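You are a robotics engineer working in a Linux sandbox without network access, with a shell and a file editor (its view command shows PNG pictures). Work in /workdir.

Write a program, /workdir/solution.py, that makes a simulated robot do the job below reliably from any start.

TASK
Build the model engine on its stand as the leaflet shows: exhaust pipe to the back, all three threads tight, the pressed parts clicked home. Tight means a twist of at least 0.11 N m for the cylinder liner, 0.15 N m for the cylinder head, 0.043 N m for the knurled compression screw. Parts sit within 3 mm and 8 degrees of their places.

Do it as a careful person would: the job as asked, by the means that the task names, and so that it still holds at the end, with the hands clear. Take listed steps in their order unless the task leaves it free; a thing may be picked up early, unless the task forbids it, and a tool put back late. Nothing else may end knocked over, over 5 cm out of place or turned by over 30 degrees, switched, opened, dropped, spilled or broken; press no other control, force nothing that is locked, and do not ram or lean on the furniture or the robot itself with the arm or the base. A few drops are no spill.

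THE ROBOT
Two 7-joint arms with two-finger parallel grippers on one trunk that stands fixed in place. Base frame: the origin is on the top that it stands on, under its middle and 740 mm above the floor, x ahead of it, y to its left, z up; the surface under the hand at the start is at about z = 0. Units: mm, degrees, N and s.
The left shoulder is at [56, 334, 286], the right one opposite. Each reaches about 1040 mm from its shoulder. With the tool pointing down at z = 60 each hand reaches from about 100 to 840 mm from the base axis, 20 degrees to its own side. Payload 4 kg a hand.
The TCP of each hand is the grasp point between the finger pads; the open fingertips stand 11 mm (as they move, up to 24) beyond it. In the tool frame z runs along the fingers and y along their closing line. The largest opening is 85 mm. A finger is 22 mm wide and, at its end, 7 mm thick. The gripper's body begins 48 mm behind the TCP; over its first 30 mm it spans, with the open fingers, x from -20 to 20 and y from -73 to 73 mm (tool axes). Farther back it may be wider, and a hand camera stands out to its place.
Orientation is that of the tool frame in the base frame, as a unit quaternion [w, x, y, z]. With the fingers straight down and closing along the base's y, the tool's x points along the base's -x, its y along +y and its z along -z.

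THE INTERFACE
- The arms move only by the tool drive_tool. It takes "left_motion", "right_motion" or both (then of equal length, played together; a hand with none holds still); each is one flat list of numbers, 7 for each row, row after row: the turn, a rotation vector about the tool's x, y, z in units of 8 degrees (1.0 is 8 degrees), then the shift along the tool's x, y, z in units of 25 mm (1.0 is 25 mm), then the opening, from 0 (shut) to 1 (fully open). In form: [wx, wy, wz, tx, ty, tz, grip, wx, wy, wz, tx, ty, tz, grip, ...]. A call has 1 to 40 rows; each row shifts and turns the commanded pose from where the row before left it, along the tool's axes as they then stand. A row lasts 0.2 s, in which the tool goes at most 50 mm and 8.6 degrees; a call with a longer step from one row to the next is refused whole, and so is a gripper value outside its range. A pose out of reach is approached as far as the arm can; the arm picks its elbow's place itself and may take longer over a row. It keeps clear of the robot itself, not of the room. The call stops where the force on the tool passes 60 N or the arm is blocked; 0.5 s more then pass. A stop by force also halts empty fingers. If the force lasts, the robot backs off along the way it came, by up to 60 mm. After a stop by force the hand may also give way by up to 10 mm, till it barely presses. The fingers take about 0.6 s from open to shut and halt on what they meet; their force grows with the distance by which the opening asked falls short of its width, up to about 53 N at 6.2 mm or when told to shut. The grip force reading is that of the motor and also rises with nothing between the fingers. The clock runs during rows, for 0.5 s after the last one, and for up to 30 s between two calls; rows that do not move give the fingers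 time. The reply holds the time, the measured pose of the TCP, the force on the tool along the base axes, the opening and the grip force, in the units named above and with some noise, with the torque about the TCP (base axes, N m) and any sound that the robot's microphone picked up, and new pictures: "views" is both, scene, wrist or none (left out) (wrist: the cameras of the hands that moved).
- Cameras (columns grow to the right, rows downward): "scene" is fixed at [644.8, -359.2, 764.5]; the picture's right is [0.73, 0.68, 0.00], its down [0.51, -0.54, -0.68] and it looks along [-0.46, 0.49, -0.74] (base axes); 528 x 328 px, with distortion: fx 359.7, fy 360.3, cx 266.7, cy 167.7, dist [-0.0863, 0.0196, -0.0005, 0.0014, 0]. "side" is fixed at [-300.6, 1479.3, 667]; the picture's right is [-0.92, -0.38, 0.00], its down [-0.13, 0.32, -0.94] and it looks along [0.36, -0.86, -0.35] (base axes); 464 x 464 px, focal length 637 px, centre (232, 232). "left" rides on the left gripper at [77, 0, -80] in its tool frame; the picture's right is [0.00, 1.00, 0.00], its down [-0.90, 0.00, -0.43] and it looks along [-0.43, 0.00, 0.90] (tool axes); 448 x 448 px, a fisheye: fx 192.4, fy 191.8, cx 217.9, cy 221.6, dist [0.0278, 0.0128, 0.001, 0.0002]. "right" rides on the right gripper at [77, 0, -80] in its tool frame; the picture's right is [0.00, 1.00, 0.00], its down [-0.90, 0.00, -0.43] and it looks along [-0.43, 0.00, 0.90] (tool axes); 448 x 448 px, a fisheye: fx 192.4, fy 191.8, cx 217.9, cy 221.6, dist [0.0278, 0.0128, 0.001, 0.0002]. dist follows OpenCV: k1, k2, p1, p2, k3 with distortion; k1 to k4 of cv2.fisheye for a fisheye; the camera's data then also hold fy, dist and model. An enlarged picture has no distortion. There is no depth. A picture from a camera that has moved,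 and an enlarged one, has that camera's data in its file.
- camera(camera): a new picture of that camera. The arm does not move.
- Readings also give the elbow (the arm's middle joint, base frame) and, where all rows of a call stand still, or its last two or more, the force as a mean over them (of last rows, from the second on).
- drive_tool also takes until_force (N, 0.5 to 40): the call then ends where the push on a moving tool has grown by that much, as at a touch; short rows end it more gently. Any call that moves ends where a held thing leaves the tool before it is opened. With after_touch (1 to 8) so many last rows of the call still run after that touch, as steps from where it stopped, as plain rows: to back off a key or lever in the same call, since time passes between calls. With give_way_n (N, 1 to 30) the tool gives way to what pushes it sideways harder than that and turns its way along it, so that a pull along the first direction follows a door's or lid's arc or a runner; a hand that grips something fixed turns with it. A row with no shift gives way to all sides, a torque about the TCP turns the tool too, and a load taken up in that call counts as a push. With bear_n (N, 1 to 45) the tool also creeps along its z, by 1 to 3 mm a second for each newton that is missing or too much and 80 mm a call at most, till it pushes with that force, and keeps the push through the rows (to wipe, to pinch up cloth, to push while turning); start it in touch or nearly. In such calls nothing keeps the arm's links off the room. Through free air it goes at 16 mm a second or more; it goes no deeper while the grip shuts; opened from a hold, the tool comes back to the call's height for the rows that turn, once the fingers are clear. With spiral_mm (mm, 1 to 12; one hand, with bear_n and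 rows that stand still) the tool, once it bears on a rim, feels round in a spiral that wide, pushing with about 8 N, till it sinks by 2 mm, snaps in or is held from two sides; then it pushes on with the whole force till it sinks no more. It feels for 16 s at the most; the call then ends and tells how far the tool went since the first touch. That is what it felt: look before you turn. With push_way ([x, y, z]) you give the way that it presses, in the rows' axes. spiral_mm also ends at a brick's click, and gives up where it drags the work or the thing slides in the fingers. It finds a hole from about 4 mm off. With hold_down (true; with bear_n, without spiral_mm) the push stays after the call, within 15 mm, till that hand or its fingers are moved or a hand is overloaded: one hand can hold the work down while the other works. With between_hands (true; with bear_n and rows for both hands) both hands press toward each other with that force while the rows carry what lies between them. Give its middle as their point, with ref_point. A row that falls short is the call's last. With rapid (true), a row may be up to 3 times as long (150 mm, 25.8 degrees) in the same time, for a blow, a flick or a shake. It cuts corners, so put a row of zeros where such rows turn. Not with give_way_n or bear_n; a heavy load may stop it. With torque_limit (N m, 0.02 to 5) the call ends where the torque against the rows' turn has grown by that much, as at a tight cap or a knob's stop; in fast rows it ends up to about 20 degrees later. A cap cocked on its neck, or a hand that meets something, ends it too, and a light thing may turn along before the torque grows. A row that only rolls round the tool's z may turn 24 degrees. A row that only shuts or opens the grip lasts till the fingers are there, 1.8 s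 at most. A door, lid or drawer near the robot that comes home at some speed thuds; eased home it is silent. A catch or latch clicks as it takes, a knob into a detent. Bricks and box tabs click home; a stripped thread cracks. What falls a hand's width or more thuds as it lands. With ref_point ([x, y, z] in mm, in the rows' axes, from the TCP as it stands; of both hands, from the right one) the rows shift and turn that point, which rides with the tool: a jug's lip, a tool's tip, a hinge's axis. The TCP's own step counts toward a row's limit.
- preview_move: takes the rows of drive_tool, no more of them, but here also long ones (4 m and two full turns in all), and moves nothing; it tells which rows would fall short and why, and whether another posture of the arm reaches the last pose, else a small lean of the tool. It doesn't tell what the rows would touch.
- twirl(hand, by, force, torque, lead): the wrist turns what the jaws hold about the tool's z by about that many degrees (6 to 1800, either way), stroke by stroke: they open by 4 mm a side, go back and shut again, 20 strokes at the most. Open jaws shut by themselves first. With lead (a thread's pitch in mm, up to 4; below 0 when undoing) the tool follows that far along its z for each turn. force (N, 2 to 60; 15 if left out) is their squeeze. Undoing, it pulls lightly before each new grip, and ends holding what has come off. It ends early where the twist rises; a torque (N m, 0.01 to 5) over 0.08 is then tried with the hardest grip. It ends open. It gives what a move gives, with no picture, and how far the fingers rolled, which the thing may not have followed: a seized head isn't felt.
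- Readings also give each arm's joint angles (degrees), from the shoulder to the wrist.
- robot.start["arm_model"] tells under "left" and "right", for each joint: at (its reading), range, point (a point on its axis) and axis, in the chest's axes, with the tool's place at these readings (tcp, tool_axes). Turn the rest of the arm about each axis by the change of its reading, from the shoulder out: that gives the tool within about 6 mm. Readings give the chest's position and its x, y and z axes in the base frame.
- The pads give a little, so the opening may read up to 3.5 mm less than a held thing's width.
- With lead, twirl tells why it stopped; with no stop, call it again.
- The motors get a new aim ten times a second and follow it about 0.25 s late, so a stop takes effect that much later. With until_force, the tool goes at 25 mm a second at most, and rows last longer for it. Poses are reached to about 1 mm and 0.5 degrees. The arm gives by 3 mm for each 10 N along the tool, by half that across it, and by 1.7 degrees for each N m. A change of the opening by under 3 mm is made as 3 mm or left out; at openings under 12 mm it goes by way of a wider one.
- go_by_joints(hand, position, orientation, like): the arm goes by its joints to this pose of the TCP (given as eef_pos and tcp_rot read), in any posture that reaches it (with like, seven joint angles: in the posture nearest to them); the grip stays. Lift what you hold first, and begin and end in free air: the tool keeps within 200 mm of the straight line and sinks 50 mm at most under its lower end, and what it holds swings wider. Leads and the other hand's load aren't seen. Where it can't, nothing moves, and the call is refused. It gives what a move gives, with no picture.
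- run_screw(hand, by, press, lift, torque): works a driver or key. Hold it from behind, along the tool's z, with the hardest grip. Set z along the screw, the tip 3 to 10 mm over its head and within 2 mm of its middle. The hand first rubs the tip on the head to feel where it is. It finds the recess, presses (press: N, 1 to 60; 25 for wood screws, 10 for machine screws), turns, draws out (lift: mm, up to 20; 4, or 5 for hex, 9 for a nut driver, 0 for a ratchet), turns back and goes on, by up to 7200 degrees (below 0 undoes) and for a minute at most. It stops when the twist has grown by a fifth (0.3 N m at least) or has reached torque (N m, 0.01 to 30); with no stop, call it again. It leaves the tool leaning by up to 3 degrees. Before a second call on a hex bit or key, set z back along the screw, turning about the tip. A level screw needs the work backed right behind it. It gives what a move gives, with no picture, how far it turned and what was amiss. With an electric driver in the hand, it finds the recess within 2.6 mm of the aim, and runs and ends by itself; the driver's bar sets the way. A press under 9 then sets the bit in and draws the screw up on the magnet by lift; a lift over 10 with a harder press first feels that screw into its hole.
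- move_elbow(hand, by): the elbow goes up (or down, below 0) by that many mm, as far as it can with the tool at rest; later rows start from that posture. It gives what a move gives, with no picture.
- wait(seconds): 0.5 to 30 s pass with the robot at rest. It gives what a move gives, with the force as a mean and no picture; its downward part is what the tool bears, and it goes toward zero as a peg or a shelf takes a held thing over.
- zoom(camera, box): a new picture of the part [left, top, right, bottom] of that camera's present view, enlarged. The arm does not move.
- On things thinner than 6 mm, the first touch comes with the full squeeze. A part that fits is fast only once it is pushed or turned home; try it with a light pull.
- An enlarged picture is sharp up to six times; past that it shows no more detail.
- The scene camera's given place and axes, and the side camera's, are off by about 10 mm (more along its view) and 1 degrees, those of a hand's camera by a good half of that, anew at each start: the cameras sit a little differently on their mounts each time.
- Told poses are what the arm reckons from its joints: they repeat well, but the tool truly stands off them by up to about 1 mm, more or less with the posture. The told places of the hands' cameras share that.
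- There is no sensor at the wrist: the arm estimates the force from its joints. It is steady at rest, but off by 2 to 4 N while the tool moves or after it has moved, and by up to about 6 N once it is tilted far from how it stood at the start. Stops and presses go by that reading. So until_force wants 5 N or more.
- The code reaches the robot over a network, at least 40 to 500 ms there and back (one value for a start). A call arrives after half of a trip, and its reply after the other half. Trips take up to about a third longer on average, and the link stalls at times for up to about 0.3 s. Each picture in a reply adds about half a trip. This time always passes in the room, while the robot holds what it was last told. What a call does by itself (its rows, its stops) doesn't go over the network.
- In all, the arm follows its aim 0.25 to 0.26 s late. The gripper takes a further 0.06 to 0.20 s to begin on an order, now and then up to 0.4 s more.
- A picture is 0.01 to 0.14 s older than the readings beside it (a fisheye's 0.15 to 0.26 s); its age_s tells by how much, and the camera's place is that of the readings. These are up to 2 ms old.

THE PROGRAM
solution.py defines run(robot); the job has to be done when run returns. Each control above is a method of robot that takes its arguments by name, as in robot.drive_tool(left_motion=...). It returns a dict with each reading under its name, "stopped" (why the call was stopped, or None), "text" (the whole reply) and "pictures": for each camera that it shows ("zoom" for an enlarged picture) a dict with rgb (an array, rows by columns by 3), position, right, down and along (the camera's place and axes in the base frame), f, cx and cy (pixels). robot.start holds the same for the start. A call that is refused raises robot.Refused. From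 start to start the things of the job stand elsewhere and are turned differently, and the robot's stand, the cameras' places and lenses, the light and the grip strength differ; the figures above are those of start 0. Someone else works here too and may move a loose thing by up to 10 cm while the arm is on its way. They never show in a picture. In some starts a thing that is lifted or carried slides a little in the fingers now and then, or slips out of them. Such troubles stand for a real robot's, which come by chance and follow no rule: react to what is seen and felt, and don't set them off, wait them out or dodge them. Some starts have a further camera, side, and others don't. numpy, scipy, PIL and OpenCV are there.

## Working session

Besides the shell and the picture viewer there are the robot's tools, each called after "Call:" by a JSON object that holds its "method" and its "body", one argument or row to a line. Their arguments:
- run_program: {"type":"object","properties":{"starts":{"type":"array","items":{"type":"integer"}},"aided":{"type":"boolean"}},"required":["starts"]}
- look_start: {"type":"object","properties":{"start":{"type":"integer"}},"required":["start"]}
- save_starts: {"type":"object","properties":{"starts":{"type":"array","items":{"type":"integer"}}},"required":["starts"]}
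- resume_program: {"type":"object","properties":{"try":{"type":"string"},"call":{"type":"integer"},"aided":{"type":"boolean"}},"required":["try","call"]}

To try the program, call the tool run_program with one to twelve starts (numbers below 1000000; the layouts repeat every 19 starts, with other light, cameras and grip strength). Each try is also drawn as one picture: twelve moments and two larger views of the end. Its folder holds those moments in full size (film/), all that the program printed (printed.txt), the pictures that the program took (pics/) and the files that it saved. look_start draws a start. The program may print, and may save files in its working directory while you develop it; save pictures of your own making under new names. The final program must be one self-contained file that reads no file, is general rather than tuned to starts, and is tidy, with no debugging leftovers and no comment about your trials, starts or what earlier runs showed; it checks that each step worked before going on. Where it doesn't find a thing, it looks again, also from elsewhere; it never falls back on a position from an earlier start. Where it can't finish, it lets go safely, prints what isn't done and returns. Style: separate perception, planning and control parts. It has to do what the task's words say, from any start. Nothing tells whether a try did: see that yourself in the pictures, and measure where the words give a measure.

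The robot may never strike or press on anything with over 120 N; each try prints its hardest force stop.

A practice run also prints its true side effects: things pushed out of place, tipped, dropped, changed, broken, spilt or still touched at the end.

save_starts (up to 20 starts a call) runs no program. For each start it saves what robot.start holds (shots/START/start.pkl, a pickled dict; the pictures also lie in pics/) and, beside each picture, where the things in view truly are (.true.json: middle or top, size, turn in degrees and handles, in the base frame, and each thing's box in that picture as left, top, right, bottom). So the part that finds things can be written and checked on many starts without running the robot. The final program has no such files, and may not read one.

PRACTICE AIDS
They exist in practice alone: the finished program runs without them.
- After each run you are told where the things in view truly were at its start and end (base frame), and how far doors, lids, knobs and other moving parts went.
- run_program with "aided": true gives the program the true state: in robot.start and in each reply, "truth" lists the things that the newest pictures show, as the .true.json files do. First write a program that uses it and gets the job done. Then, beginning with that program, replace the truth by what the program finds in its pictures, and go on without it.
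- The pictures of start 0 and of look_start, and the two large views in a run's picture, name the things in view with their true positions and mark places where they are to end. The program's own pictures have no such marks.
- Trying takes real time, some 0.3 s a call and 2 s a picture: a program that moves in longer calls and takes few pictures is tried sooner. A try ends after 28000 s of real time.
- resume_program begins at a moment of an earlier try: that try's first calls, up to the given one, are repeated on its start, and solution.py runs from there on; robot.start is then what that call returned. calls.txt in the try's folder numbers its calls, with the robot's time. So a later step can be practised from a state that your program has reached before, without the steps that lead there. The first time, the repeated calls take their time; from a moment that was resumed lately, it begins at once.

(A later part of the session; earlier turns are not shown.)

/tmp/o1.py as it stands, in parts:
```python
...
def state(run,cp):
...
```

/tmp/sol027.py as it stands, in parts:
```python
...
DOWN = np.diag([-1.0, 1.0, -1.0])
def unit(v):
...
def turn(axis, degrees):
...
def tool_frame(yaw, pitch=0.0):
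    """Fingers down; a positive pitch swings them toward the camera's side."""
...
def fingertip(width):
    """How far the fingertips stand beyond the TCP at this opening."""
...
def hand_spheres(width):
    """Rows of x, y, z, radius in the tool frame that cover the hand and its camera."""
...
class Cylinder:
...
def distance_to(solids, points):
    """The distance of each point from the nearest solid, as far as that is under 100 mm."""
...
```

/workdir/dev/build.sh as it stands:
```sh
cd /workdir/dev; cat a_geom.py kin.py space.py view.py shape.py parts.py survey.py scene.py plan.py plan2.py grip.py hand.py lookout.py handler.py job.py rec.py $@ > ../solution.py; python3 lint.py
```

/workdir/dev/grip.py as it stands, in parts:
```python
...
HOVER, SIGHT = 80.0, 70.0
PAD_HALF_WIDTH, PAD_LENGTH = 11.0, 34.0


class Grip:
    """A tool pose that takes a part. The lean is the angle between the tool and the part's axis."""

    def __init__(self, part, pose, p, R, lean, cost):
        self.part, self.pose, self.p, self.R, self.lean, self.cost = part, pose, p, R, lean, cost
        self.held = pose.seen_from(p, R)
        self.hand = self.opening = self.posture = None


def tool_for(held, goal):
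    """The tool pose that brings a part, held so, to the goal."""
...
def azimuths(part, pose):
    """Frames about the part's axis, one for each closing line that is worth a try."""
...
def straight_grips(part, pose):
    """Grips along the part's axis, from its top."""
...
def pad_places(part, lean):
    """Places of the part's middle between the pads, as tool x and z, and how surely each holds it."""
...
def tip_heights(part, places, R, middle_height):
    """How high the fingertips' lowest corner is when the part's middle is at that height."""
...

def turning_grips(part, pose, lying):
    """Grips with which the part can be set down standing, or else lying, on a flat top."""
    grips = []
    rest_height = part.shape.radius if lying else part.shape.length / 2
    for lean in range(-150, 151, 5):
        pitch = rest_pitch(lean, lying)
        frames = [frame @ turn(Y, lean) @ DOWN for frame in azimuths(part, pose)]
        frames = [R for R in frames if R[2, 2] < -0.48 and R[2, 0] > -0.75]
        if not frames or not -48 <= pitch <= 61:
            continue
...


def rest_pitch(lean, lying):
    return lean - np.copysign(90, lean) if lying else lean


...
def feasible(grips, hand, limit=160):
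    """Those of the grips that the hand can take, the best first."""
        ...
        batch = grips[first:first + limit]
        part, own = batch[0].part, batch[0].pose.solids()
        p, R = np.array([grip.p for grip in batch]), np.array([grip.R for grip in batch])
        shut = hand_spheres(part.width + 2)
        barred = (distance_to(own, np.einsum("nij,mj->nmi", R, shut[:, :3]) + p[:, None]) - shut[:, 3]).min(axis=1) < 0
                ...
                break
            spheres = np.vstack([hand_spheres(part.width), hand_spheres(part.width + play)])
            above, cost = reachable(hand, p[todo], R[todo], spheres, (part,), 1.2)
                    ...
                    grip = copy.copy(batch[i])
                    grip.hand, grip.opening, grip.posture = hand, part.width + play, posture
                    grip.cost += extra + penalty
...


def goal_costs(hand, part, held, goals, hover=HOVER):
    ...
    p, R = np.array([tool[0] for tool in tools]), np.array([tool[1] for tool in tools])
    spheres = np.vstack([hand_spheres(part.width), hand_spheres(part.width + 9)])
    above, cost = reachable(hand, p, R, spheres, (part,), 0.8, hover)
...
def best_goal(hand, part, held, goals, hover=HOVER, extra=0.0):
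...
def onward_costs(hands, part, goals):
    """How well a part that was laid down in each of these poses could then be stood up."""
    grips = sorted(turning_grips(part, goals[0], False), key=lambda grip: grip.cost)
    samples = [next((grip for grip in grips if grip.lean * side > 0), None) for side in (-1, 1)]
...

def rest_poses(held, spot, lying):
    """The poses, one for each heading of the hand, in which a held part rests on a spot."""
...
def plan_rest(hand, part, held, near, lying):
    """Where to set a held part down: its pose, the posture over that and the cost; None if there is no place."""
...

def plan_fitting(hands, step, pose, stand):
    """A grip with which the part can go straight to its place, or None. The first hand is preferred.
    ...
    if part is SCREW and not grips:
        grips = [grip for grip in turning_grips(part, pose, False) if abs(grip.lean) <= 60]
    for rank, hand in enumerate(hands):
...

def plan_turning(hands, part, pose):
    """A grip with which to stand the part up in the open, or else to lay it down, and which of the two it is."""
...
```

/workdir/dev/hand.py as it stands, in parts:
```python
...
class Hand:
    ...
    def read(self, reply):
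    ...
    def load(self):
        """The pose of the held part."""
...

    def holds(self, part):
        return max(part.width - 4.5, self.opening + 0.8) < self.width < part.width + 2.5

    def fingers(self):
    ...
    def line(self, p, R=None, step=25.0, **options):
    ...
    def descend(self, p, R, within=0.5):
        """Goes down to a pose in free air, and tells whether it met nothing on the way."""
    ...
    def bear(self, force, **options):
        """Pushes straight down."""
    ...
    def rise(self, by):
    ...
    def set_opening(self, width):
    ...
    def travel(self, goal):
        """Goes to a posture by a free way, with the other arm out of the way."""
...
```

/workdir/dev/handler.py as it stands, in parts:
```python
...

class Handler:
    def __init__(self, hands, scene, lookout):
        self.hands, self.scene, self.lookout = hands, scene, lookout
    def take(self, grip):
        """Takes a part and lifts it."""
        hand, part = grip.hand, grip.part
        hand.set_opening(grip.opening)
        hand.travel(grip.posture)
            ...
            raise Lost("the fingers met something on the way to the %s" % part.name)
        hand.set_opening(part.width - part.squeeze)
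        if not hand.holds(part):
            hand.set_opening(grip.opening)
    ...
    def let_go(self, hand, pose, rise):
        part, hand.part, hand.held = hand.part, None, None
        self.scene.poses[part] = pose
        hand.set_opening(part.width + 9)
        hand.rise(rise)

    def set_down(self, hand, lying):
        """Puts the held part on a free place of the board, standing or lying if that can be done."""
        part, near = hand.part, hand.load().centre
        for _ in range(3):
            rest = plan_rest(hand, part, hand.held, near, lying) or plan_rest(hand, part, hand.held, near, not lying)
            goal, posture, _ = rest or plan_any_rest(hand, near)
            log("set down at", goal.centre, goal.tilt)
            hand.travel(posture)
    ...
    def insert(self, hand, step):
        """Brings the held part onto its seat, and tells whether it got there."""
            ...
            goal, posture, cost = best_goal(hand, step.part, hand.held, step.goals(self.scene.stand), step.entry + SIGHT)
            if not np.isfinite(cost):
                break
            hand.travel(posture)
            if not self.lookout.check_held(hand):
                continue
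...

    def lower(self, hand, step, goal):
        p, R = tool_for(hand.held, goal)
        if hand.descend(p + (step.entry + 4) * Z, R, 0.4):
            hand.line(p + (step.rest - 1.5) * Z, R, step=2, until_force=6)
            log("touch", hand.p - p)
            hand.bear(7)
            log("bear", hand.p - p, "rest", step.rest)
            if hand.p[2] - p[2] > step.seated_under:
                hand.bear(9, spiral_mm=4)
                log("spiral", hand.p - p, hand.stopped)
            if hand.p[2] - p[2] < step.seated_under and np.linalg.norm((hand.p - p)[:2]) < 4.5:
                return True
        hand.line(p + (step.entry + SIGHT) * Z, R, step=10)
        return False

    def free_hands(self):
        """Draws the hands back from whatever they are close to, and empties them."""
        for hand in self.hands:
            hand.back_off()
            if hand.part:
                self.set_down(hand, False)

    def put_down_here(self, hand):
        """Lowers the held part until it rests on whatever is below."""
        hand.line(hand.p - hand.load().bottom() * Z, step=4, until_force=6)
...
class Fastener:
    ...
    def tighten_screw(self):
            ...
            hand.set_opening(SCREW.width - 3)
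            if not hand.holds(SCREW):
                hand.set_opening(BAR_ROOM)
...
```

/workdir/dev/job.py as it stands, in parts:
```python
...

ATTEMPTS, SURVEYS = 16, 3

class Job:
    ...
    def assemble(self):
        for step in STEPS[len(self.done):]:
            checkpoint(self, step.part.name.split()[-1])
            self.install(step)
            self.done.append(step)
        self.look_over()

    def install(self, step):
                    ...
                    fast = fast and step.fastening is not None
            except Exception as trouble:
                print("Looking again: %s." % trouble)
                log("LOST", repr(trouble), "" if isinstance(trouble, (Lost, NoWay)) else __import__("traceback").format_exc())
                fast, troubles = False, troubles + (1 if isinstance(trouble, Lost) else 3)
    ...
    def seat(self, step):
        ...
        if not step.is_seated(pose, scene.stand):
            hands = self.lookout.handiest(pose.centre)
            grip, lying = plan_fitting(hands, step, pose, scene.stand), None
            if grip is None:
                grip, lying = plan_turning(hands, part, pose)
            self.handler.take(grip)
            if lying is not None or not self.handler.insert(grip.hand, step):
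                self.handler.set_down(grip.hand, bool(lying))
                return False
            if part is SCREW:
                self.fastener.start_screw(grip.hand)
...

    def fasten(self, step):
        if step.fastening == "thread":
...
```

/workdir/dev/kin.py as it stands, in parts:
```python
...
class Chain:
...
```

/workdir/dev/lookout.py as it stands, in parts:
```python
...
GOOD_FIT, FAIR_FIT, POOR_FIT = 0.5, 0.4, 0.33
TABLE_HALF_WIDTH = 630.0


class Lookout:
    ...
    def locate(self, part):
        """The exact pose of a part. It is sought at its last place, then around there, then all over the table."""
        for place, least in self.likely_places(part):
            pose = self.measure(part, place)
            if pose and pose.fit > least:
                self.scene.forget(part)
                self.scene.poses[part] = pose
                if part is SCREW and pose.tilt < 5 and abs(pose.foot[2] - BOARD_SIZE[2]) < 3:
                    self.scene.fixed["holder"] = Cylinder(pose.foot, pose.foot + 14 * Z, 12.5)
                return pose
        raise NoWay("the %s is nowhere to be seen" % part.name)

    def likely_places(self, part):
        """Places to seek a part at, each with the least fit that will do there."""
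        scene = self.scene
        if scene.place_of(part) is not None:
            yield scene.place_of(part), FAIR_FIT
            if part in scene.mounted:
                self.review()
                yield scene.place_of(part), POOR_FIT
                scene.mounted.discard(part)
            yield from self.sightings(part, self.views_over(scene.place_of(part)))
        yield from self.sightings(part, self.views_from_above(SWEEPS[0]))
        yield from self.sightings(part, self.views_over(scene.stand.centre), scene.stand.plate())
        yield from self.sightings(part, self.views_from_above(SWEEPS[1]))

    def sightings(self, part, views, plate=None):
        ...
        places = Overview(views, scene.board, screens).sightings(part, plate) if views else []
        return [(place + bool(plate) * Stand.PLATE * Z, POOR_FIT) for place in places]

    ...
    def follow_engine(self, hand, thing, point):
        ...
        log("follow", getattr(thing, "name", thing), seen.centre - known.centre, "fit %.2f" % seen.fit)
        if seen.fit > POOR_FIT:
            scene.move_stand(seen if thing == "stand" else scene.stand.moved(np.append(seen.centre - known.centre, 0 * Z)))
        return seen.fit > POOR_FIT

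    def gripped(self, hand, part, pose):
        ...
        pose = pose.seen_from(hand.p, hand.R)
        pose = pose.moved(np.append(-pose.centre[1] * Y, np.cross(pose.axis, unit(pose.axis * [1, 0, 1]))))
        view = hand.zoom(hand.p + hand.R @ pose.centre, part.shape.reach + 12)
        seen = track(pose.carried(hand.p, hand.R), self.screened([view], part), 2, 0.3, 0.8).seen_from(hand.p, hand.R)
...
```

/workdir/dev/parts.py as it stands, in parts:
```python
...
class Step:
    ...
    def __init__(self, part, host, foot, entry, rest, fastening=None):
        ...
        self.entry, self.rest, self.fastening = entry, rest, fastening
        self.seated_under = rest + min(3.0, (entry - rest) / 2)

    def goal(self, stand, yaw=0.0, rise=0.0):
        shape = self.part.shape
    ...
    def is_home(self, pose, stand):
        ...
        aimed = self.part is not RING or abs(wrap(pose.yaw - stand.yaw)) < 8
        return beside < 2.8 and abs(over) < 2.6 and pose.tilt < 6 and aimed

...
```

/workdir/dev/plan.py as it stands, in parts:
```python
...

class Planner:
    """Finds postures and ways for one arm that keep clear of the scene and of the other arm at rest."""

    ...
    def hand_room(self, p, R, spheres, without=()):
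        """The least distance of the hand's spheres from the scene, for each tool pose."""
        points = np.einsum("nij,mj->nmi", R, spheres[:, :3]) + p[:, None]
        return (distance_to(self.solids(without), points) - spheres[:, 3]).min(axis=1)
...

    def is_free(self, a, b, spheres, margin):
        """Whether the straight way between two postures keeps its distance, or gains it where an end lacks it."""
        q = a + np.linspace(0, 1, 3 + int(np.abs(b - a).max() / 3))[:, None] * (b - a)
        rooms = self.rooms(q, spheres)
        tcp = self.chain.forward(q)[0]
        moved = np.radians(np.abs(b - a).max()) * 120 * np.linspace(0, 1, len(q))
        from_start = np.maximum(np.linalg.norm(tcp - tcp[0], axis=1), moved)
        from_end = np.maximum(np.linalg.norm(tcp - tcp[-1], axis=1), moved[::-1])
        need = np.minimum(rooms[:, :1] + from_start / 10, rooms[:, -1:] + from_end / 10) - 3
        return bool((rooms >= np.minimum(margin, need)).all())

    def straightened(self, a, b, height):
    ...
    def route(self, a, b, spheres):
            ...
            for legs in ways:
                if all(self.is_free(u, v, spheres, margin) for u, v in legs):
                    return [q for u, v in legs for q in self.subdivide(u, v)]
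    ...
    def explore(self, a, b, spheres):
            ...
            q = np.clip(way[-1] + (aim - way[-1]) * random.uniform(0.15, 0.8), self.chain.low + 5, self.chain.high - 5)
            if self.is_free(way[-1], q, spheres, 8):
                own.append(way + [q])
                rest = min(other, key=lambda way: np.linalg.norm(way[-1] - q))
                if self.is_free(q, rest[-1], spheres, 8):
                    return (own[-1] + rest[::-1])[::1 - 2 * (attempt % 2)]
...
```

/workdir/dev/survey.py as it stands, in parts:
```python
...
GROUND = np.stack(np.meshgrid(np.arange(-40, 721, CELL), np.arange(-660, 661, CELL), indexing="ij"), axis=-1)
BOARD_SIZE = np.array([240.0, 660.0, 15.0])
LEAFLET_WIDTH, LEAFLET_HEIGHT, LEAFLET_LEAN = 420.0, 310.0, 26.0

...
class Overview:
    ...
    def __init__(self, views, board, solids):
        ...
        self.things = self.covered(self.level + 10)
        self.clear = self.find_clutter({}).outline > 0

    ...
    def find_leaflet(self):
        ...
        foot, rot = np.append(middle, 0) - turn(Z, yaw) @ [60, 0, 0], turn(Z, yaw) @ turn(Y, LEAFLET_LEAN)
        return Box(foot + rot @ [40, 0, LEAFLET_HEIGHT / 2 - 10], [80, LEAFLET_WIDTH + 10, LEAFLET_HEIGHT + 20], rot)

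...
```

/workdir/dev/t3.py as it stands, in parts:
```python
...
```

```bash
cd /workdir; cp -r dev dev_bak_029; cd dev; cat > /tmp/e1.py <<'E'
import sys; sys.path.insert(0,'/workdir/dev')
from sub import sub
# ---- planner
sub('plan.py','''    def is_free(self, a, b, spheres, margin):
        """Whether the straight way between two postures keeps its distance, or gains it where an end lacks it."""
        q = a + np.linspace(0, 1, 3 + int(np.abs(b - a).max() / 3))[:, None] * (b - a)
        rooms = self.rooms(q, spheres)
        tcp = self.chain.forward(q)[0]
        moved = np.radians(np.abs(b - a).max()) * 120 * np.linspace(0, 1, len(q))
        from_start = np.maximum(np.linalg.norm(tcp - tcp[0], axis=1), moved)
        from_end = np.maximum(np.linalg.norm(tcp - tcp[-1], axis=1), moved[::-1])
        need = np.minimum(rooms[:, :1] + from_start / 10, rooms[:, -1:] + from_end / 10) - 3
        return bool((rooms >= np.minimum(margin, need)).all())
''','''    def is_free(self, a, b, ends, spheres, margin):
        """Whether a straight leg between two postures keeps its distance.
        Near an end of the whole way that lacks that distance, it only has to gain it."""
        q = np.vstack([*ends, a + np.linspace(0, 1, 3 + int(np.abs(b - a).max() / 3))[:, None] * (b - a)])
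        rooms, tcp = self.rooms(q, spheres), self.chain.forward(q)[0]
        need = np.full(rooms.shape, float(margin))
        for end in (0, 1):
            away = np.maximum(np.linalg.norm(tcp - tcp[end], axis=1), 2 * np.abs(q - q[end]).max(axis=1))
            need = np.minimum(need, rooms[:, end, None] + away / 10 - 3)
        return bool((rooms >= need).all())
''')
sub('plan.py','self.is_free(u, v, spheres, margin)','self.is_free(u, v, (a, b), spheres, margin)')
sub('plan.py','self.is_free(way[-1], q, spheres, 8)','self.is_free(way[-1], q, (a, b), spheres, 8)')
sub('plan.py','self.is_free(q, rest[-1], spheres, 8)','self.is_free(q, rest[-1], (a, b), spheres, 8)')
sub('plan.py','''class Planner:
''','''class Loose(Exception):
    """The part that the next one goes onto has left its own seat."""


class Planner:
''')
# ---- survey
sub('survey.py','rot @ [40, 0, LEAFLET_HEIGHT / 2 - 10], [80, LEAFLET_WIDTH + 10, LEAFLET_HEIGHT + 20], rot)','rot @ [40, 0, LEAFLET_HEIGHT / 2 + 5], [80, LEAFLET_WIDTH + 10, LEAFLET_HEIGHT + 10], rot)')
sub('survey.py','self.clear = self.find_clutter({}).outline > 0','self.clear = (self.find_clutter({}).outline > 0) & (np.abs(GROUND[..., 1] - board.centre[1]) < TABLE_HALF_WIDTH - 70)')
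sub('survey.py','BOARD_SIZE = np.array([240.0, 660.0, 15.0])\n','BOARD_SIZE, TABLE_HALF_WIDTH = np.array([240.0, 660.0, 15.0]), 630.0\n')
sub('lookout.py','TABLE_HALF_WIDTH = 630.0\n','')
# ---- home
sub('parts.py','return beside < 2.8 and abs(over) < 2.6 and pose.tilt < 6 and aimed','return beside < 3.3 and -3 < over < 4 and pose.tilt < 6 and aimed')
sub('parts.py','''        self.seated_under = rest + min(3.0, (entry - rest) / 2)
''','''        self.seated_under = rest + min(3.0, (entry - rest) / 2)
        self.light_host = host in (VENTURI, TANK)
''')
# ---- locate
sub('lookout.py','''        for place, least in self.likely_places(part):
            pose = self.measure(part, place)
            if pose and pose.fit > least:
                self.scene.forget(part)
                self.scene.poses[part] = pose
                if part is SCREW and pose.tilt < 5 and abs(pose.foot[2] - BOARD_SIZE[2]) < 3:
                    self.scene.fixed["holder"] = Cylinder(pose.foot, pose.foot + 14 * Z, 12.5)
                return pose
        raise NoWay("the %s is nowhere to be seen" % part.name)

    def likely_places(self, part):
        """Places to seek a part at, each with the least fit that will do there."""
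        scene = self.scene
        if scene.place_of(part) is not None:
            yield scene.place_of(part), FAIR_FIT
            if part in scene.mounted:
                self.review()
                yield scene.place_of(part), POOR_FIT
                scene.mounted.discard(part)
            yield from self.sightings(part, self.views_over(scene.place_of(part)))
        yield from self.sightings(part, self.views_from_above(SWEEPS[0]))
        yield from self.sightings(part, self.views_over(scene.stand.centre), scene.stand.plate())
        yield from self.sightings(part, self.views_from_above(SWEEPS[1]))
''','''        scene, best = self.scene, Pose(part.shape, np.zeros(3), np.eye(3))
        for places in self.likely_places(part):
            for place in places:
                if best.fit < GOOD_FIT:
                    best = max(best, self.measure(part, place) or best, key=lambda pose: pose.fit)
            if best.fit > (POOR_FIT if part in scene.mounted else FAIR_FIT):
                break
        if best.fit < POOR_FIT:
            raise NoWay("the %s is nowhere to be seen" % part.name)
        scene.forget(part)
        scene.poses[part] = best
        if part is SCREW and best.tilt < 5 and abs(best.foot[2] - BOARD_SIZE[2]) < 3:
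            scene.fixed["holder"] = Cylinder(best.foot, best.foot + 14 * Z, 12.5)
        return best

    def likely_places(self, part):
        """Lists of places to seek a part at, each from a wider look than the one before."""
        scene = self.scene
        if scene.place_of(part) is not None:
            yield [scene.place_of(part)]
            if part in scene.mounted:
                self.review()
                yield [scene.place_of(part)]
                scene.mounted.discard(part)
            yield self.sightings(part, self.views_over(scene.place_of(part)))
        yield self.sightings(part, self.views_from_above(SWEEPS[0]))
        yield self.sightings(part, self.views_over(scene.stand.centre), scene.stand.plate())
        yield self.sightings(part, self.views_from_above(SWEEPS[1]))
''')
sub('lookout.py','return [(place + bool(plate) * Stand.PLATE * Z, POOR_FIT) for place in places]','return [place + bool(plate) * Stand.PLATE * Z for place in places]')
sub('lookout.py','''        if seen.fit > POOR_FIT:
            scene.move_stand(seen if thing == "stand" else scene.stand.moved(np.append(seen.centre - known.centre, 0 * Z)))
        return seen.fit > POOR_FIT
''','''        shift = seen.centre - known.centre
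        found = seen.fit > POOR_FIT and np.linalg.norm(shift) < 5
        if found:
            scene.move_stand(seen if thing == "stand" else scene.stand.moved(np.append(shift, 0 * Z)))
        return found
''')
sub('lookout.py','''        pose = pose.moved(np.append(-pose.centre[1] * Y, np.cross(pose.axis, unit(pose.axis * [1, 0, 1]))))
''','''        square = unit(pose.axis * (Y if is_endwise(pose) else X + Z))
        pose = pose.moved(np.append(-pose.centre[1] * Y, np.cross(pose.axis, square)))
''')
# ---- grips
sub('grip.py','''PAD_HALF_WIDTH, PAD_LENGTH = 11.0, 34.0
''','''PAD_HALF_WIDTH, PAD_LENGTH = 11.0, 34.0
STANDING, LYING, HANGING = "standing", "lying", "as it hangs"
''')
sub('grip.py','''    """A tool pose that takes a part. The lean is the angle between the tool and the part's axis."""
''','''    """A tool pose that takes a part. The lean is the angle between the tool and the part's axis.
    A grip with an attitude is for setting the part down so; one without is for fitting it."""
''')
sub('grip.py','''        self.hand = self.opening = self.posture = None

''','''        self.hand = self.opening = self.posture = self.attitude = None


def is_endwise(held):
    return abs(held.axis[1]) > 0.7


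def span(part, held):
    """How wide a held part is between the pads."""
    return part.shape.length if is_endwise(held) else part.width

''')
sub('grip.py','''def turning_grips(part, pose, lying):
    """Grips with which the part can be set down standing, or else lying, on a flat top."""
    grips = []
    rest_height = part.shape.radius if lying else part.shape.length / 2
    for lean in range(-150, 151, 5):
        pitch = rest_pitch(lean, lying)
        frames = [frame @ turn(Y, lean) @ DOWN for frame in azimuths(part, pose)]
        frames = [R for R in frames if R[2, 2] < -0.48 and R[2, 0] > -0.75]
''','''def from_above(frames):
    return [R for R in frames if R[2, 2] < -0.48 and R[2, 0] > -0.75]


def turning_grips(part, pose, attitude):
    """Grips with which the part can be set down standing, or else lying, on a flat top."""
    grips = []
    rest_height = part.shape.radius if attitude == LYING else part.shape.length / 2
    for lean in range(-150, 151, 5):
        pitch = rest_pitch(lean, attitude)
        frames = from_above(frame @ turn(Y, lean) @ DOWN for frame in azimuths(part, pose))
''')
sub('grip.py','''def rest_pitch(lean, lying):
    return lean - np.copysign(90, lean) if lying else lean
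''','''def rest_pitch(lean, attitude):
    return lean - np.copysign(90, lean) if attitude == LYING else lean


def side_grips(part, pose):
    """Grips across the part at any lean, also with the pads' edges alone."""
    grips = []
    for lean in range(-180, 180, 15):
        places, sureness = pad_places(part, lean)
        for R in from_above(frame @ turn(Y, lean) @ DOWN for frame in azimuths(part, pose)):
            room = tip_heights(part, places, R, pose.centre[2] - pose.bottom())
            for least in (2.5, 6.0, 12.0):
                for side in (-1, 0, 1):
                    fit = (room >= least) & (side * places[:, 0] >= 7 * abs(side))
                    if fit.any():
                        best = np.argmax(np.where(fit, sureness, -1))
                        cost = 12 / sureness[best] + 1 / least + 2 * abs(R[2, 1]) + 1 + R[2, 2] + abs(side) / 2
                        grips.append(Grip(part, pose, pose.centre - R @ places[best], R, lean, cost))
    return grips


def end_grips(part, pose):
    """Grips from end to end, for a part that lies along something."""
    if abs(pose.axis[2]) > 0.3:
        return []
    across = unit(np.cross(Z, pose.axis))
    frame, tip = np.column_stack([across, pose.axis, np.cross(across, pose.axis)]), fingertip(part.shape.length)
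    frames = from_above(frame @ turn(Z, flip) @ turn(Y, pitch) for flip in (0, 180) for pitch in range(-60, 61, 15))
    return [Grip(part, pose, pose.centre - R @ [x, 0, tip - depth], R, 90.0, 4 / depth + abs(x) / 5 + 1 + R[2, 2])
            for R in frames for x in (-6, -3, 0, 3, 6) for depth in (3, 5, 7, 10)]
''')
sub('grip.py','''        part, own = batch[0].part, batch[0].pose.solids()
''','''        part, own = batch[0].part, batch[0].pose.solids()
        width = span(part, batch[0].held)
''')
sub('grip.py','shut = hand_spheres(part.width + 2)','shut = hand_spheres(width + 2)')
sub('grip.py','np.vstack([hand_spheres(part.width), hand_spheres(part.width + play)])','np.vstack([hand_spheres(width), hand_spheres(width + play)])')
sub('grip.py','hand, part.width + play, posture','hand, width + play, posture')
sub('grip.py','np.vstack([hand_spheres(part.width), hand_spheres(part.width + 9)])','np.vstack([hand_spheres(span(part, held) + play) for play in (0, 9)])')
sub('grip.py','turning_grips(part, goals[0], False)','turning_grips(part, goals[0], STANDING)')
s=open('grip.py').read()
a=s.index('def rest_poses('); b=s.index('def plan_fitting(')
s=s[:a]+'''def plan_rest(hand, part, held, tool, attitude, gap=0.0):
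    """Where to set down a part that a tool at this pose holds: the part's pose there, the posture over that
    and the cost; None if there is no place."""
    lean = np.degrees(np.arctan2(held.axis[0], -held.axis[2]))
    resting = held.carried(tool[0], tool[1] if attitude == HANGING else tool_frame(0, rest_pitch(lean, attitude)))
    height = resting.centre[2] - resting.bottom() + gap
    for rank, spot in enumerate(hand.planner.scene.free_spots(part, resting.centre)[:6]):
        goals = [Pose(part.shape, spot + height * Z, turn(Z, yaw) @ resting.rot) for yaw in range(0, 360, 20)]
        onward = onward_costs((hand, hand.planner.other), part, goals) if abs(resting.tilt - 90) < 20 else 0.0
        goal, posture, cost = best_goal(hand, part, held, goals, extra=onward)
        if np.isfinite(cost):
            return goal, posture, cost + 0.3 * rank
    return None


def plan_any_rest(hand, attitude):
    """Where to set down what a hand holds, in this attitude if that can be done."""
    for attitude, gap in ((attitude, 0), (STANDING, 0), (LYING, 0), (HANGING, 0), (HANGING, 8), (STANDING, 8)):
        rest = plan_rest(hand, hand.part, hand.held, (hand.p, hand.R), attitude, gap)
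        if rest:
            return rest[:2]
    raise NoWay("there is no place to put the %s" % hand.part.name)


'''+s[b:]
a=s.index('def plan_turning(')
s=s[:a]+'''def plan_carrying(hands, grips, attitude):
    """The best of the grips for setting their part down in the open in this attitude, or None."""
    options = []
    for rank, hand in enumerate(hands):
        best_by_lean = {}
        for grip in feasible(grips, hand):
            best_by_lean.setdefault(grip.lean, grip)
        for grip in list(best_by_lean.values())[:4]:
            rest, grip.attitude = plan_rest(hand, grip.part, grip.held, (grip.p, grip.R), attitude), attitude
            if rest:
                options.append((grip.cost + rest[2] + 0.6 * rank, grip))
    return min(options, key=lambda option: option[0])[1] if options else None


def plan_turning(hands, part, pose):
    """A grip with which to stand the part up, or else to lay it down, or None."""
    return (plan_carrying(hands, turning_grips(part, pose, STANDING) + straight_grips(part, pose), STANDING)
            or plan_carrying(hands, turning_grips(part, pose, LYING), LYING))


def plan_moving(hands, part, pose):
    """Any grip with which to get the part out of a tight place, or None."""
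    return plan_carrying(hands, side_grips(part, pose), HANGING) or plan_carrying(hands, end_grips(part, pose), HANGING)
'''
s=s.replace('turning_grips(part, pose, False)','turning_grips(part, pose, STANDING)')
open('grip.py','w').write(s)
# ---- hand
sub('hand.py','''    def holds(self, part):
        return max(part.width - 4.5, self.opening + 0.8) < self.width < part.width + 2.5
''','''    def holds(self, width):
        return max(width - 4.5, self.opening + 0.8) < self.width < width + 2.5
''')
sub('handler.py','''        hand, part = grip.hand, grip.part
''','''        hand, part, width = grip.hand, grip.part, span(grip.part, grip.held)
''')
sub('handler.py','''        hand.set_opening(part.width - part.squeeze)
        if not hand.holds(part):''','''        hand.set_opening(width - part.squeeze)
        if not hand.holds(width):''')
sub('handler.py','hand.holds(SCREW)','hand.holds(SCREW.width)')
sub('handler.py','''        part, hand.part, hand.held = hand.part, None, None
        self.scene.poses[part] = pose
        hand.set_opening(part.width + 9)
''','''        self.scene.poses[hand.part], width = pose, span(hand.part, hand.held)
        hand.part = hand.held = None
        hand.set_opening(width + 9)
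''')
sub('handler.py','''    def set_down(self, hand, lying):
        """Puts the held part on a free place of the board, standing or lying if that can be done."""
        part, near = hand.part, hand.load().centre
        for _ in range(3):
            rest = plan_rest(hand, part, hand.held, near, lying) or plan_rest(hand, part, hand.held, near, not lying)
            goal, posture, _ = rest or plan_any_rest(hand, near)
''','''    def set_down(self, hand, attitude=STANDING):
        """Puts the held part on a free place of the board."""
        for _ in range(3):
            goal, posture = plan_any_rest(hand, attitude)
''')
sub('handler.py','self.set_down(hand, False)','self.set_down(hand)')
sub('handler.py','''            if not np.isfinite(cost):
                break
            hand.travel(posture)
''','''            if not np.isfinite(cost) or (step.light_host and self.scene.clicks < 0):
                break
            hand.travel(posture)
''')
s=open('handler.py').read()
a=s.index('    def lower('); b=s.index('    def free_hands(')
s=s[:a]+'''    def lower(self, hand, step, goal):
        """Lowers the held part over its seat. If it lands on the rim, it feels round for the seat; on a light host,
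        which a sideways push would work loose, it tries the spots nearby from above instead."""
        p, R = tool_for(hand.held, goal)
        for aim in p + (PROBES if step.light_host else PROBES[:1]):
            if not hand.descend(aim + (step.entry + 4) * Z, R, 0.35):
                break
            hand.line(aim + (step.rest - 1.5) * Z, R, step=2, until_force=6)
            log("touch", hand.p - p)
            hand.bear(7)
            log("bear", hand.p - p, "rest", step.rest)
            if hand.p[2] - p[2] > step.seated_under and not step.light_host:
                hand.bear(9, spiral_mm=4)
                log("spiral", hand.p - p, hand.stopped)
            beside, over = np.linalg.norm((hand.p - p)[:2]), hand.p[2] - p[2]
            if beside > 4.5 or over < -4.5:
                break
            if over < step.seated_under:
                return True
            hand.rise(4)
        hand.line(p + (step.entry + SIGHT) * Z, R, step=10)
        return False

'''+s[b:]
s=s.replace('''class Handler:
''','''PROBES = np.array([radius * turn(Z, angle)[:, 0] for radius, count in ((0.0, 1), (1.2, 6), (2.3, 12))
                   for angle in np.arange(count) * 360 / count])


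class Handler:
''')
open('handler.py','w').write(s)
# ---- job
sub('job.py','ATTEMPTS, SURVEYS = 16, 3','ATTEMPTS, SURVEYS, SETBACKS = 16, 3, 3\nNEARBY = 170.0')
sub('job.py','''        for step in STEPS[len(self.done):]:
            checkpoint(self, step.part.name.split()[-1])
            self.install(step)
            self.done.append(step)
        self.look_over()
''','''        """Takes the steps in their order, and goes back by one if its part has come loose."""
        for _ in range(SETBACKS + 1):
            try:
                for step in STEPS[len(self.done):]:
                    checkpoint(self, step.part.name.split()[-1])
                    self.install(step)
                    self.done.append(step)
                break
            except Loose as trouble:
                print("Going back: %s." % trouble)
                self.done.pop()
        self.look_over()
''')
sub('job.py','''            except Exception as trouble:
                print("Looking again: %s." % trouble)
''','''            except Loose:
                raise
            except Exception as trouble:
                print("Looking again: %s." % trouble)
''')
sub('job.py','''            hands = self.lookout.handiest(pose.centre)
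            grip, lying = plan_fitting(hands, step, pose, scene.stand), None
            if grip is None:
                grip, lying = plan_turning(hands, part, pose)
            self.handler.take(grip)
            if lying is not None or not self.handler.insert(grip.hand, step):
                self.handler.set_down(grip.hand, bool(lying))
                return False
''','''            grip = self.choose_grip(step, pose)
            self.handler.take(grip)
            if grip.attitude:
                self.handler.set_down(grip.hand, grip.attitude)
                return False
            if not self.handler.insert(grip.hand, step):
                self.handler.set_down(grip.hand)
                self.check_host(step)
                return False
''')
sub('job.py','''    def fasten(self, step):''','''    def choose_grip(self, step, pose):
        """A grip that fits the part or turns it upright; failing that, one that moves it, or a neighbour, into the open."""
        part, scene, hands = step.part, self.scene, self.lookout.handiest(pose.centre)
        loose = [other for other in KIT if other not in scene.mounted and scene.place_of(other) is not None]
        gaps = {other: np.linalg.norm(scene.place_of(other) - pose.centre) for other in loose if other is not part}
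        neighbours = sorted((other for other in gaps if gaps[other] < NEARBY), key=gaps.get)
        for other in [None] + [other for other in neighbours if other in scene.rough]:
            if other:
                self.lookout.locate(other)
            grip = plan_fitting(hands, step, pose, scene.stand) or plan_turning(hands, part, pose)
            if grip:
                return grip
        for other in [part] + [other for other in neighbours if other is not SCREW]:
            grip = plan_moving(hands, other, scene.poses[other])
            if grip:
                return grip
        raise NoWay("there is no way to take hold of the %s" % part.name)

    def check_host(self, step):
        if step.light_host:
            if self.scene.clicks < 0 or not self.lookout.confirms(step_of(step.host), self.lookout.review()):
                raise Loose("the %s has come loose" % step.host.name)

    def fasten(self, step):''')
E
python3 /tmp/e1.py && sh build.sh t3.py; cat lint.py; grep -n "lying" grip.py handler.py job.py lookout.py
```

```text
unknown attrs ['Pickler', 'Unpickler', '__module__', 'drive_tool', 'format_exc', 'go_by_joints', 'print_exc', 'stdout']
unused ['restore', 'run', 'time'] ['persistent_id', 'persistent_load']
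import dis,builtins,types,ast,sys,re
src=open('/workdir/solution.py').read(); code=compile(src,'s','exec'); g={'__name__':'m'}; exec(code,g)
used=set()
def walk(c):
    for i in dis.get_instructions(c):
        if i.opname in('LOAD_GLOBAL','LOAD_NAME'):
            used.add(i.argval)
            if i.opname=='LOAD_GLOBAL' and i.argval not in g and not hasattr(builtins,i.argval) and i.argval!='REC': print('undefined',i.argval,'in',c.co_name)
    for k in c.co_consts:
        if isinstance(k,types.CodeType): walk(k)
walk(code)
t=ast.parse(src); defs={n.name for n in ast.walk(t) if isinstance(n,(ast.FunctionDef,ast.ClassDef))}|{n.attr for n in ast.walk(t) if isinstance(n,ast.Attribute) and isinstance(n.ctx,ast.Store)}|{n.id for n in ast.walk(t) if isinstance(n,ast.Name) and isinstance(n.ctx,ast.Store)}
loads={n.attr for n in ast.walk(t) if isinstance(n,ast.Attribute) and isinstance(n.ctx,ast.Load)}
import numpy as np,cv2,copy
from scipy.spatial.transform import Rotation
known=set().union(*(dir(x) for x in (np,np.ndarray,np.linalg,np.random,np.random.Generator,cv2,dict,list,set,str,Rotation,copy)))
print('unknown attrs',sorted(loads-defs-known))
print('unused',sorted(n for n in g if n not in used and not n.startswith('__')), sorted(n.name for c in ast.walk(t) if isinstance(c,ast.ClassDef) for n in c.body if isinstance(n,ast.FunctionDef) and n.name not in loads and not n.name.startswith('__')))
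grip.py:9:STANDING, LYING, HANGING = "standing", "lying", "as it hangs"
grip.py:100:    """Grips with which the part can be set down standing, or else lying, on a flat top."""
```

```bash
cd /workdir/dev; for s in 141 150 147 135; do echo == $s; grep -n "measured\|LOST\|^CP" ../runs/029_start$s/trace.txt | tail -22 | cut -c1-190; done
```

```text
== 141
45:CP jacket 202
46:[208] measured finned jacket right 3 [387.82 -55.71  26.73] tilt 0.5 fit 0.81 true [388.0, -56.0, 26.0] t0 y90.0
48:[217] LOST Lost('the fingers did not close on the finned jacket') 
49:[226] measured finned jacket right 3 [385.68 -61.15  28.09] tilt 79.6 fit 0.21 true [388.0, 33.0, 26.0] t0 y100.0
50:[243] measured finned jacket right 3 [388.19  33.57  26.91] tilt 0.1 fit 0.82 true [388.0, 33.0, 26.0] t0 y100.0
59:CP piston 272
60:[282] measured contra piston left 3 [369.92 279.64  22.56] tilt 0.0 fit 0.73 true [370.0, 280.0, 23.0] t0 y-90.0
75:CP head 323
76:[329] measured cylinder head left 3 [ 217.81 -336.64   19.93] tilt 27.7 fit 0.64 true [217.0, -336.0, 20.0] t27 y-49.0
82:[359] measured cylinder head right 3 [389.61 -66.57  27.33] tilt 0.6 fit 0.67 true [390.0, -67.0, 27.0] t0 y-60.0
97:CP screw 404
98:[410] measured compression screw right 3 [ 374.81 -270.43   28.91] tilt 0.0 fit 0.53 true [375.0, -270.0, 29.0] t0 y-90.0
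117:   > 483 drive_tool stopped in row 31 (right hand): the torque grew by the amount asked; the commanded pose is now the measured one
124:CP venturi 497
125:[506] measured venturi right 3 [ 425.79 -191.58   24.36] tilt 91.5 fit 0.71 true [426.0, -192.0, 23.0] t90 y174.0
126:[506] LOST NoWay('there is no way to take hold of the venturi') 
129:[542] measured venturi right 3 [ 425.94 -191.83   23.89] tilt 91.8 fit 0.80 true [426.0, -192.0, 23.0] t90 y174.0
130:[542] LOST NoWay('there is no way to take hold of the venturi') 
133:[579] measured venturi right 3 [ 426.22 -192.23   24.01] tilt 91.7 fit 0.78 true [426.0, -192.0, 23.0] t90 y174.0
134:[579] LOST NoWay('there is no way to take hold of the venturi') 
137:[616] measured venturi right 3 [ 426.22 -192.21   22.87] tilt 91.2 fit 0.82 true [426.0, -192.0, 23.0] t90 y174.0
138:[616] LOST NoWay('there is no way to take hold of the venturi') 
== 150
5:CP liner 55
6:[61] measured cylinder liner left 3 [286.62  79.57  33.03] tilt 101.0 fit 0.40 true [287.0, 79.0, 31.0] t98 y-72.0
7:[71] measured cylinder liner left 3 [286.6   79.33  31.25] tilt 95.4 fit 0.41 true [287.0, 79.0, 31.0] t98 y-72.0
13:[97] measured cylinder liner left 3 [290.84  71.32  30.43] tilt 89.8 fit 0.33 true [291.0, 72.0, 31.0] t98 y-22.0
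14:[107] measured cylinder liner left 3 [291.18  72.31  31.4 ] tilt 97.7 fit 0.54 true [291.0, 72.0, 31.0] t98 y-22.0
17:   > 117 drive_tool stopped in row 7 (left hand): the held thing left the tool; the commanded pose is now the measured one
18:[117] LOST Lost('the cylinder liner slipped out of the fingers') 
19:[124] measured cylinder liner left 3 [291.85  62.24  39.65] tilt 100.2 fit 0.11 true [263.0, 147.0, 31.0] t98 y-87.0
20:[140] measured cylinder liner right 3 [214.64 137.45  41.92] tilt 71.2 fit 0.17 true [263.0, 147.0, 31.0] t98 y-87.0
21:[146] measured cylinder liner right 3 [225.38 149.83  16.01] tilt 111.7 fit 0.34 true [263.0, 147.0, 31.0] t98 y-87.0
22:[146] LOST NoWay('there is no way to take hold of the cylinder liner') 
25:[185] measured cylinder liner right 3 [263.11 145.7   31.94] tilt 98.4 fit 0.52 true [263.0, 147.0, 31.0] t98 y-87.0
26:[185] LOST NoWay('there is no way to take hold of the cylinder liner') 
29:[224] measured cylinder liner right 3 [262.59 145.78  31.57] tilt 99.4 fit 0.53 true [263.0, 147.0, 31.0] t98 y-87.0
30:[224] LOST NoWay('there is no way to take hold of the cylinder liner') 
33:[263] measured cylinder liner right 3 [263.11 145.3   31.95] tilt 98.2 fit 0.59 true [263.0, 147.0, 31.0] t98 y-87.0
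34:[263] LOST NoWay('there is no way to take hold of the cylinder liner') 
== 147
111:   > 459 drive_tool stopped in row 29 (right hand): the torque grew by the amount asked; the commanded pose is now the measured one
118:CP venturi 473
119:[479] measured venturi right 3 [344.24 -83.4   23.42] tilt 90.5 fit 0.78 true [344.0, -85.0, 23.0] t90 y164.0
125:[502] measured venturi right 3 [ 390.14 -156.67   23.39] tilt 90.2 fit 0.76 true [389.0, -158.0, 23.0] t90 y9.0
132:[529] measured venturi right 3 [ 389.65 -155.45   27.96] tilt 0.0 fit 0.72 true [389.0, -157.0, 28.0] t0 y-73.0
146:CP filter 573
147:[590] measured air filter right 3 [ 130.06 -661.64   31.36] tilt 110.6 fit 0.14 true [479.0, 20.0, 12.0] t176 y137.0
148:[596] measured air filter right 2 [ 193.41 -683.51  -22.72] tilt 69.1 fit 0.29 true [479.0, 20.0, 12.0] t176 y137.0
149:   > 599 go_by_joints the right forearm leant on something, up to 139 N | hardest press of base, trunk or arm so far: 126 N | stops so far: 1 | stopped (right hand): the arm was blocked 
150:[599] LOST NoWay('the right arm was stopped: stopped (right hand): the arm was blocked (forearm on something outside); the commanded pose is now the measured one') 
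151:   > 600 drive_tool the right forearm leant on something, up to 62 N | hardest press of base, trunk or arm so far: 126 N | stops so far: 2 | stopped in row 3 (right hand): the arm was bl
154:[641] measured air filter right 3 [ 156.17 -623.41   18.44] tilt 71.9 fit 0.25 true [479.0, 20.0, 12.0] t176 y137.0
155:[676] measured air filter right 3 [ 219.18 -623.09   28.55] tilt 81.4 fit 0.20 true [479.0, 20.0, 12.0] t176 y137.0
156:   > 679 go_by_joints hardest press of base, trunk or arm so far: 126 N | stops so far: 3, the hardest at 60 N | stopped (right hand): the force on the tool passed its limit at 60 N (the
157:[679] LOST NoWay('the right arm was stopped: stopped (right hand): the force on the tool passed its limit at 60 N (the readings are from after the stop); the commanded pose is now the me
160:   > 717 go_by_joints the right forearm leant on something, up to 101 N | hardest press of base, trunk or arm so far: 126 N | stops so far: 4, the hardest at 60 N | stopped (right hand):
161:[717] LOST NoWay('the right arm was stopped: stopped (right hand): the arm was blocked; the commanded pose is now the measured one') 
164:[759] measured air filter right 3 [ 154.35 -627.75    7.55] tilt 72.2 fit 0.28 true [479.0, 20.0, 12.0] t176 y137.0
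165:[794] measured air filter right 3 [ 222.68 -628.18   21.85] tilt 111.1 fit 0.16 true [479.0, 20.0, 12.0] t176 y137.0
166:   > 797 go_by_joints hardest press of base, trunk or arm so far: 126 N | stops so far: 5, the hardest at 60 N | stopped (right hand): the force on the tool passed its limit at 60 N (the
167:[797] LOST NoWay('the right arm was stopped: stopped (right hand): the force on the tool passed its limit at 60 N (the readings are from after the stop); the commanded pose is now the me
168:   > 798 drive_tool the right forearm leant on something, up to 21 N | hardest press of base, trunk or arm so far: 126 N | stops so far: 6, the hardest at 60 N | stopped in row 2 (right 
== 135
211:[763] spiral [1.04 0.14 0.25] stopped in row 4 (left hand): it sank and bears again, or is held from two sides; the commanded pose is now the measured one
217:CP filter 782
218:[788] measured air filter left 3 [351.63 146.47  27.  ] tilt 0.0 fit 0.59 true [352.0, 147.0, 27.0] t0 y124.0
225:   > 810 drive_tool the left tool went since the first touch: [-1.4, 13.2, -13.2] | heard: pop | stopped in row 4 (left hand): it sank and bears again, or is held from two sides; the com
226:[810] spiral [ -1.21  13.37 -14.14] stopped in row 4 (left hand): it sank and bears again, or is held from two sides; the commanded pose is now the measured one
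234:[836] LOST Lost('the air filter is not on its seat') 
235:[842] measured air filter left 3 [226.58  61.01  90.91] tilt 96.7 fit 0.17 true [319.0, 70.0, 27.0] t90 y83.0
237:[854] measured air filter left 3 [225.31  67.57  67.73] tilt 9.3 fit 0.23 true [319.0, 70.0, 27.0] t90 y83.0
238:[864] measured air filter left 3 [318.57  70.82  27.42] tilt 90.2 fit 0.74 true [319.0, 70.0, 27.0] t90 y83.0
244:[887] measured air filter left 3 [339.32 128.72  26.23] tilt 89.0 fit 0.79 true [340.0, 129.0, 27.0] t90 y30.0
249:   > 903 drive_tool stopped in row 6 (left hand): the held thing left the tool; the commanded pose is now the measured one
250:[903] LOST Lost('the air filter slipped out of the fingers') 
251:[910] measured air filter left 3 [339.61 127.35  26.99] tilt 0.0 fit 0.62 true [340.0, 128.0, 27.0] t0 y115.0
259:[935] LOST Lost('the air filter is not on its seat') 
262:[970] measured air filter right 3 [220.67  62.28  95.32] tilt 63.2 fit 0.15 true [151.0, 19.0, 27.0] t88 y-103.0
264:[982] measured air filter right 3 [217.85  62.88 117.77] tilt 72.0 fit 0.18 true [151.0, 19.0, 27.0] t88 y-103.0
265:   > 996 go_by_joints stops so far: 1, the hardest at 67 N | stopped (left hand): the force on the tool passed its limit at 67 N (the readings are from after the stop); the commanded pos
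266:[996] LOST NoWay('the left arm was stopped: stopped (left hand): the force on the tool passed its limit at 67 N (the readings are from after the stop); the commanded pose is now the meas
270:[1051] measured air filter right 3 [128.62  13.01  12.  ] tilt 0.0 fit 0.69 true [129.0, 13.0, 12.0] t0 y-136.0
271:[1051] LOST NoWay('there is no way to take hold of the air filter') 
274:[1091] measured air filter right 3 [128.59  13.13  12.  ] tilt 0.0 fit 0.84 true [129.0, 13.0, 12.0] t0 y-136.0
275:[1091] LOST NoWay('there is no way to take hold of the air filter') 
```

```bash
cat > /tmp/b.py <<'E'
exec(open('/tmp/o1.py').read())
import time
def lying(part,c,yaw,tilt=90): return Pose(part.shape,c,turn(Z,yaw)@turn(Y,tilt))
def show(job,part,pose):
    job.scene.forget(part); job.scene.poses[part]=pose
    for name,f in (('fit',lambda:plan_fitting(job.hands,step_of(part),pose,job.scene.stand)),('turn',lambda:plan_turning(job.hands,part,pose)),('side',lambda:plan_carrying(job.hands,side_grips(part,pose),HANGING)),('end',lambda:plan_carrying(job.hands,end_grips(part,pose),HANGING))):
        t=time.time(); g=f(); print('  ',name,'%.1fs'%(time.time()-t),g and (g.hand.name,g.attitude,g.lean,g.R[:,2],g.held.centre,g.held.axis,round(g.cost,2),g.opening))
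if __name__=='__main__':
    job=state('029_start141','venturi'); print(141)
    for y in (174,-6): show(job,VENTURI,lying(VENTURI,[425.8,-191.6,23.0],y))
    job=state('029_start150','liner'); print(150)
    for y in (-87,93): show(job,LINER,lying(LINER,[263,146,31.5],y,98))
    job=state('029_start147','filter'); print(147)
    show(job,FILTER,lying(FILTER,[479,20,12.5],0,176))
    job=state('029_start135','filter'); print(135)
    show(job,FILTER,lying(FILTER,[128.6,13,12],0,0))
E
cd /workdir/dev; python3 /tmp/b.py; nproc
```

```text
141
   fit 0.0s None
   turn 4.8s ('left', 'lying', -95, array([-0.09,  0.01, -1.  ]), array([ 1.,  0., 21.]), array([-1.  , -0.  ,  0.09]), np.float64(1.9), 29.8)
   side 4.0s ('left', 'as it hangs', -90, array([ 0.,  0., -1.]), array([-7., -0., 19.]), array([-1., -0., -0.]), np.float64(3.1), 29.8)
   end 3.9s None
   fit 0.0s None
   turn 0.7s ('right', 'standing', 45, array([-0.7 ,  0.07, -0.71]), array([ 2., -0., 25.]), array([ 0.71, -0.  , -0.71]), np.float64(2.22), 29.8)
   side 4.0s ('left', 'as it hangs', -75, array([-0.26,  0.03, -0.97]), array([-2.,  0., 21.]), array([-0.97,  0.  , -0.26]), np.float64(2.01), 29.8)
   end 4.0s None
150
   fit 0.0s None
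   turn 3.1s None
   side 1.4s None
   end 2.9s None
   fit 0.0s None
   turn 3.0s None
   side 1.4s None
   end 2.9s None
147
   fit 0.0s None
   turn 6.0s None
   side 7.5s ('left', 'as it hangs', -180, array([ 0.07,  0.  , -1.  ]), array([-0.,  0., 19.]), array([-0.,  0.,  1.]), np.float64(1.57), 38)
   end 0.0s None
135
   fit 1.0s None
   turn 31.2s None
   side 20.6s None
   end 0.0s None
2
```

```bash
cat > /tmp/c.py <<'E'
exec(open('/tmp/b.py').read().split("if __name__")[0])
def why(job,part,pose,G):
    sc=job.scene; w=span(part,G[0].held)
    print('stand',sc.stand.centre,sc.stand.yaw,'board',sc.board.centre,'rough',{p.name[-5:]:q.round().tolist() for p,q in sc.rough.items() if np.linalg.norm(q-pose.centre)<130})
    p,R=np.array([g.p for g in G]),np.array([g.R for g in G]); sp=np.vstack([hand_spheres(w),hand_spheres(w+7)])
    pts=np.einsum("nij,mj->nmi",R,sp[:,:3])+p[:,None]
    rooms={k:(distance_to([s],pts)-sp[:,3]).min(axis=1) for k,s in sc.fixed.items()}
    rooms['trunk']=(distance_to(sc.trunk,pts)-sp[:,3]).min(axis=1)
    rooms['things']=(distance_to(sc.things((part,)),pts)-sp[:,3]).min(axis=1)
    tot=np.min(list(rooms.values()),axis=0); print(len(G),'free',(tot>1.2).sum())
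    for i in np.argsort(-tot)[:4]: print('   lean',G[i].lean,'z',G[i].R[:,2],'x',G[i].R[:,0],{k:round(v[i],1) for k,v in rooms.items() if v[i]<6})
    ok=np.flatnonzero(tot>1.2)
    if len(ok):
      for h in job.hands:
        q,c=h.planner.postures(p[ok],R[ok]); f=np.isfinite(c); print(h.name,'postures',f.sum(),'link rooms best',[r[f].max().round() for r in h.planner.link_rooms(q)] if f.any() else '', 'arm room',h.planner.arm_room(q)[f].max() if f.any() else '')
        print('  feasible',len(feasible([G[i] for i in ok],h)))
job=state('029_start150','liner'); pose=lying(LINER,[263,146,31.5],-87,98)
why(job,LINER,pose,side_grips(LINER,pose))
job=state('029_start135','filter'); pose=lying(FILTER,[128.6,13,12],0,0)
why(job,FILTER,pose,side_grips(FILTER,pose))
print([ (s.centre,s.half,getattr(s,'radius',0)) for s in job.scene.trunk])
E
cd /workdir/dev; python3 /tmp/c.py; grep -n "ring\|liner" ../runs/029_start150/printed.txt | head
```

```text
stand [274.15 -95.27  15.  ] 0.03605074351894 board [316.  -92.    7.5] rough {'liner': [288.0, 78.0, 41.0], ' ring': [256.0, 180.0, 21.0], 'iston': [368.0, 180.0, 23.0]}
151 free 0
   lean -45 z [-0.04  0.8  -0.6 ] x [-0.03  0.6   0.8 ] {'things': np.float64(-10.4)}
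   lean 60 z [-0.26  0.6  -0.76] x [-0.09 -0.8  -0.6 ] {'board': np.float64(3.0), 'things': np.float64(-11.1)}
   lean -60 z [-0.26  0.6  -0.76] x [0.09 0.8  0.6 ] {'board': np.float64(3.0), 'things': np.float64(-11.1)}
   lean 120 z [-0.2  -0.39 -0.9 ] x [ 0.18 -0.92  0.36] {'things': np.float64(-11.3)}
stand [224.32   4.51  15.  ] -0.14184476856147676 board [264.    8.    7.5] rough {}
1368 free 2
   lean 15 z [-0.22  0.13 -0.97] x [-0.84  0.48  0.26] {'board': np.float64(1.2), 'things': np.float64(3.9)}
   lean 15 z [-0.22  0.13 -0.97] x [-0.84  0.48  0.26] {'board': np.float64(1.2), 'things': np.float64(3.9)}
   lean 15 z [-0.22 -0.13 -0.97] x [-0.84 -0.48  0.26] {'board': np.float64(1.2), 'things': np.float64(1.0)}
   lean 15 z [-0.22 -0.13 -0.97] x [-0.84 -0.48  0.26] {'board': np.float64(1.2), 'things': np.float64(1.0)}
left postures 2 link rooms best [np.float64(4.0), np.float64(239.0)] arm room 3.5853637878057043
  feasible 0
right postures 2 link rooms best [np.float64(4.0), np.float64(211.0)] arm room 3.573647846104521
  feasible 0
[(array([ 0. ,  0. , 32.5]), np.float64(32.5), 55), (array([-15.,   0.,  62.]), array([90. , 30. , 62.5]), 0), (array([-100.,    0.,  550.]), np.float64(460.9772228646444), 22)]
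1:Looking again: the cylinder liner slipped out of the fingers.
2:Looking again: there is no way to take hold of the cylinder liner.
3:Looking again: there is no way to take hold of the cylinder liner.
4:Looking again: there is no way to take hold of the cylinder liner.
5:Looking again: there is no way to take hold of the cylinder liner.
18:<run_path>.NoWay: the cylinder liner would not go on
19:Not done: cylinder liner, exhaust ring, finned jacket, contra piston, cylinder head, compression screw, venturi, air filter, fuel tank, tank cap.
```

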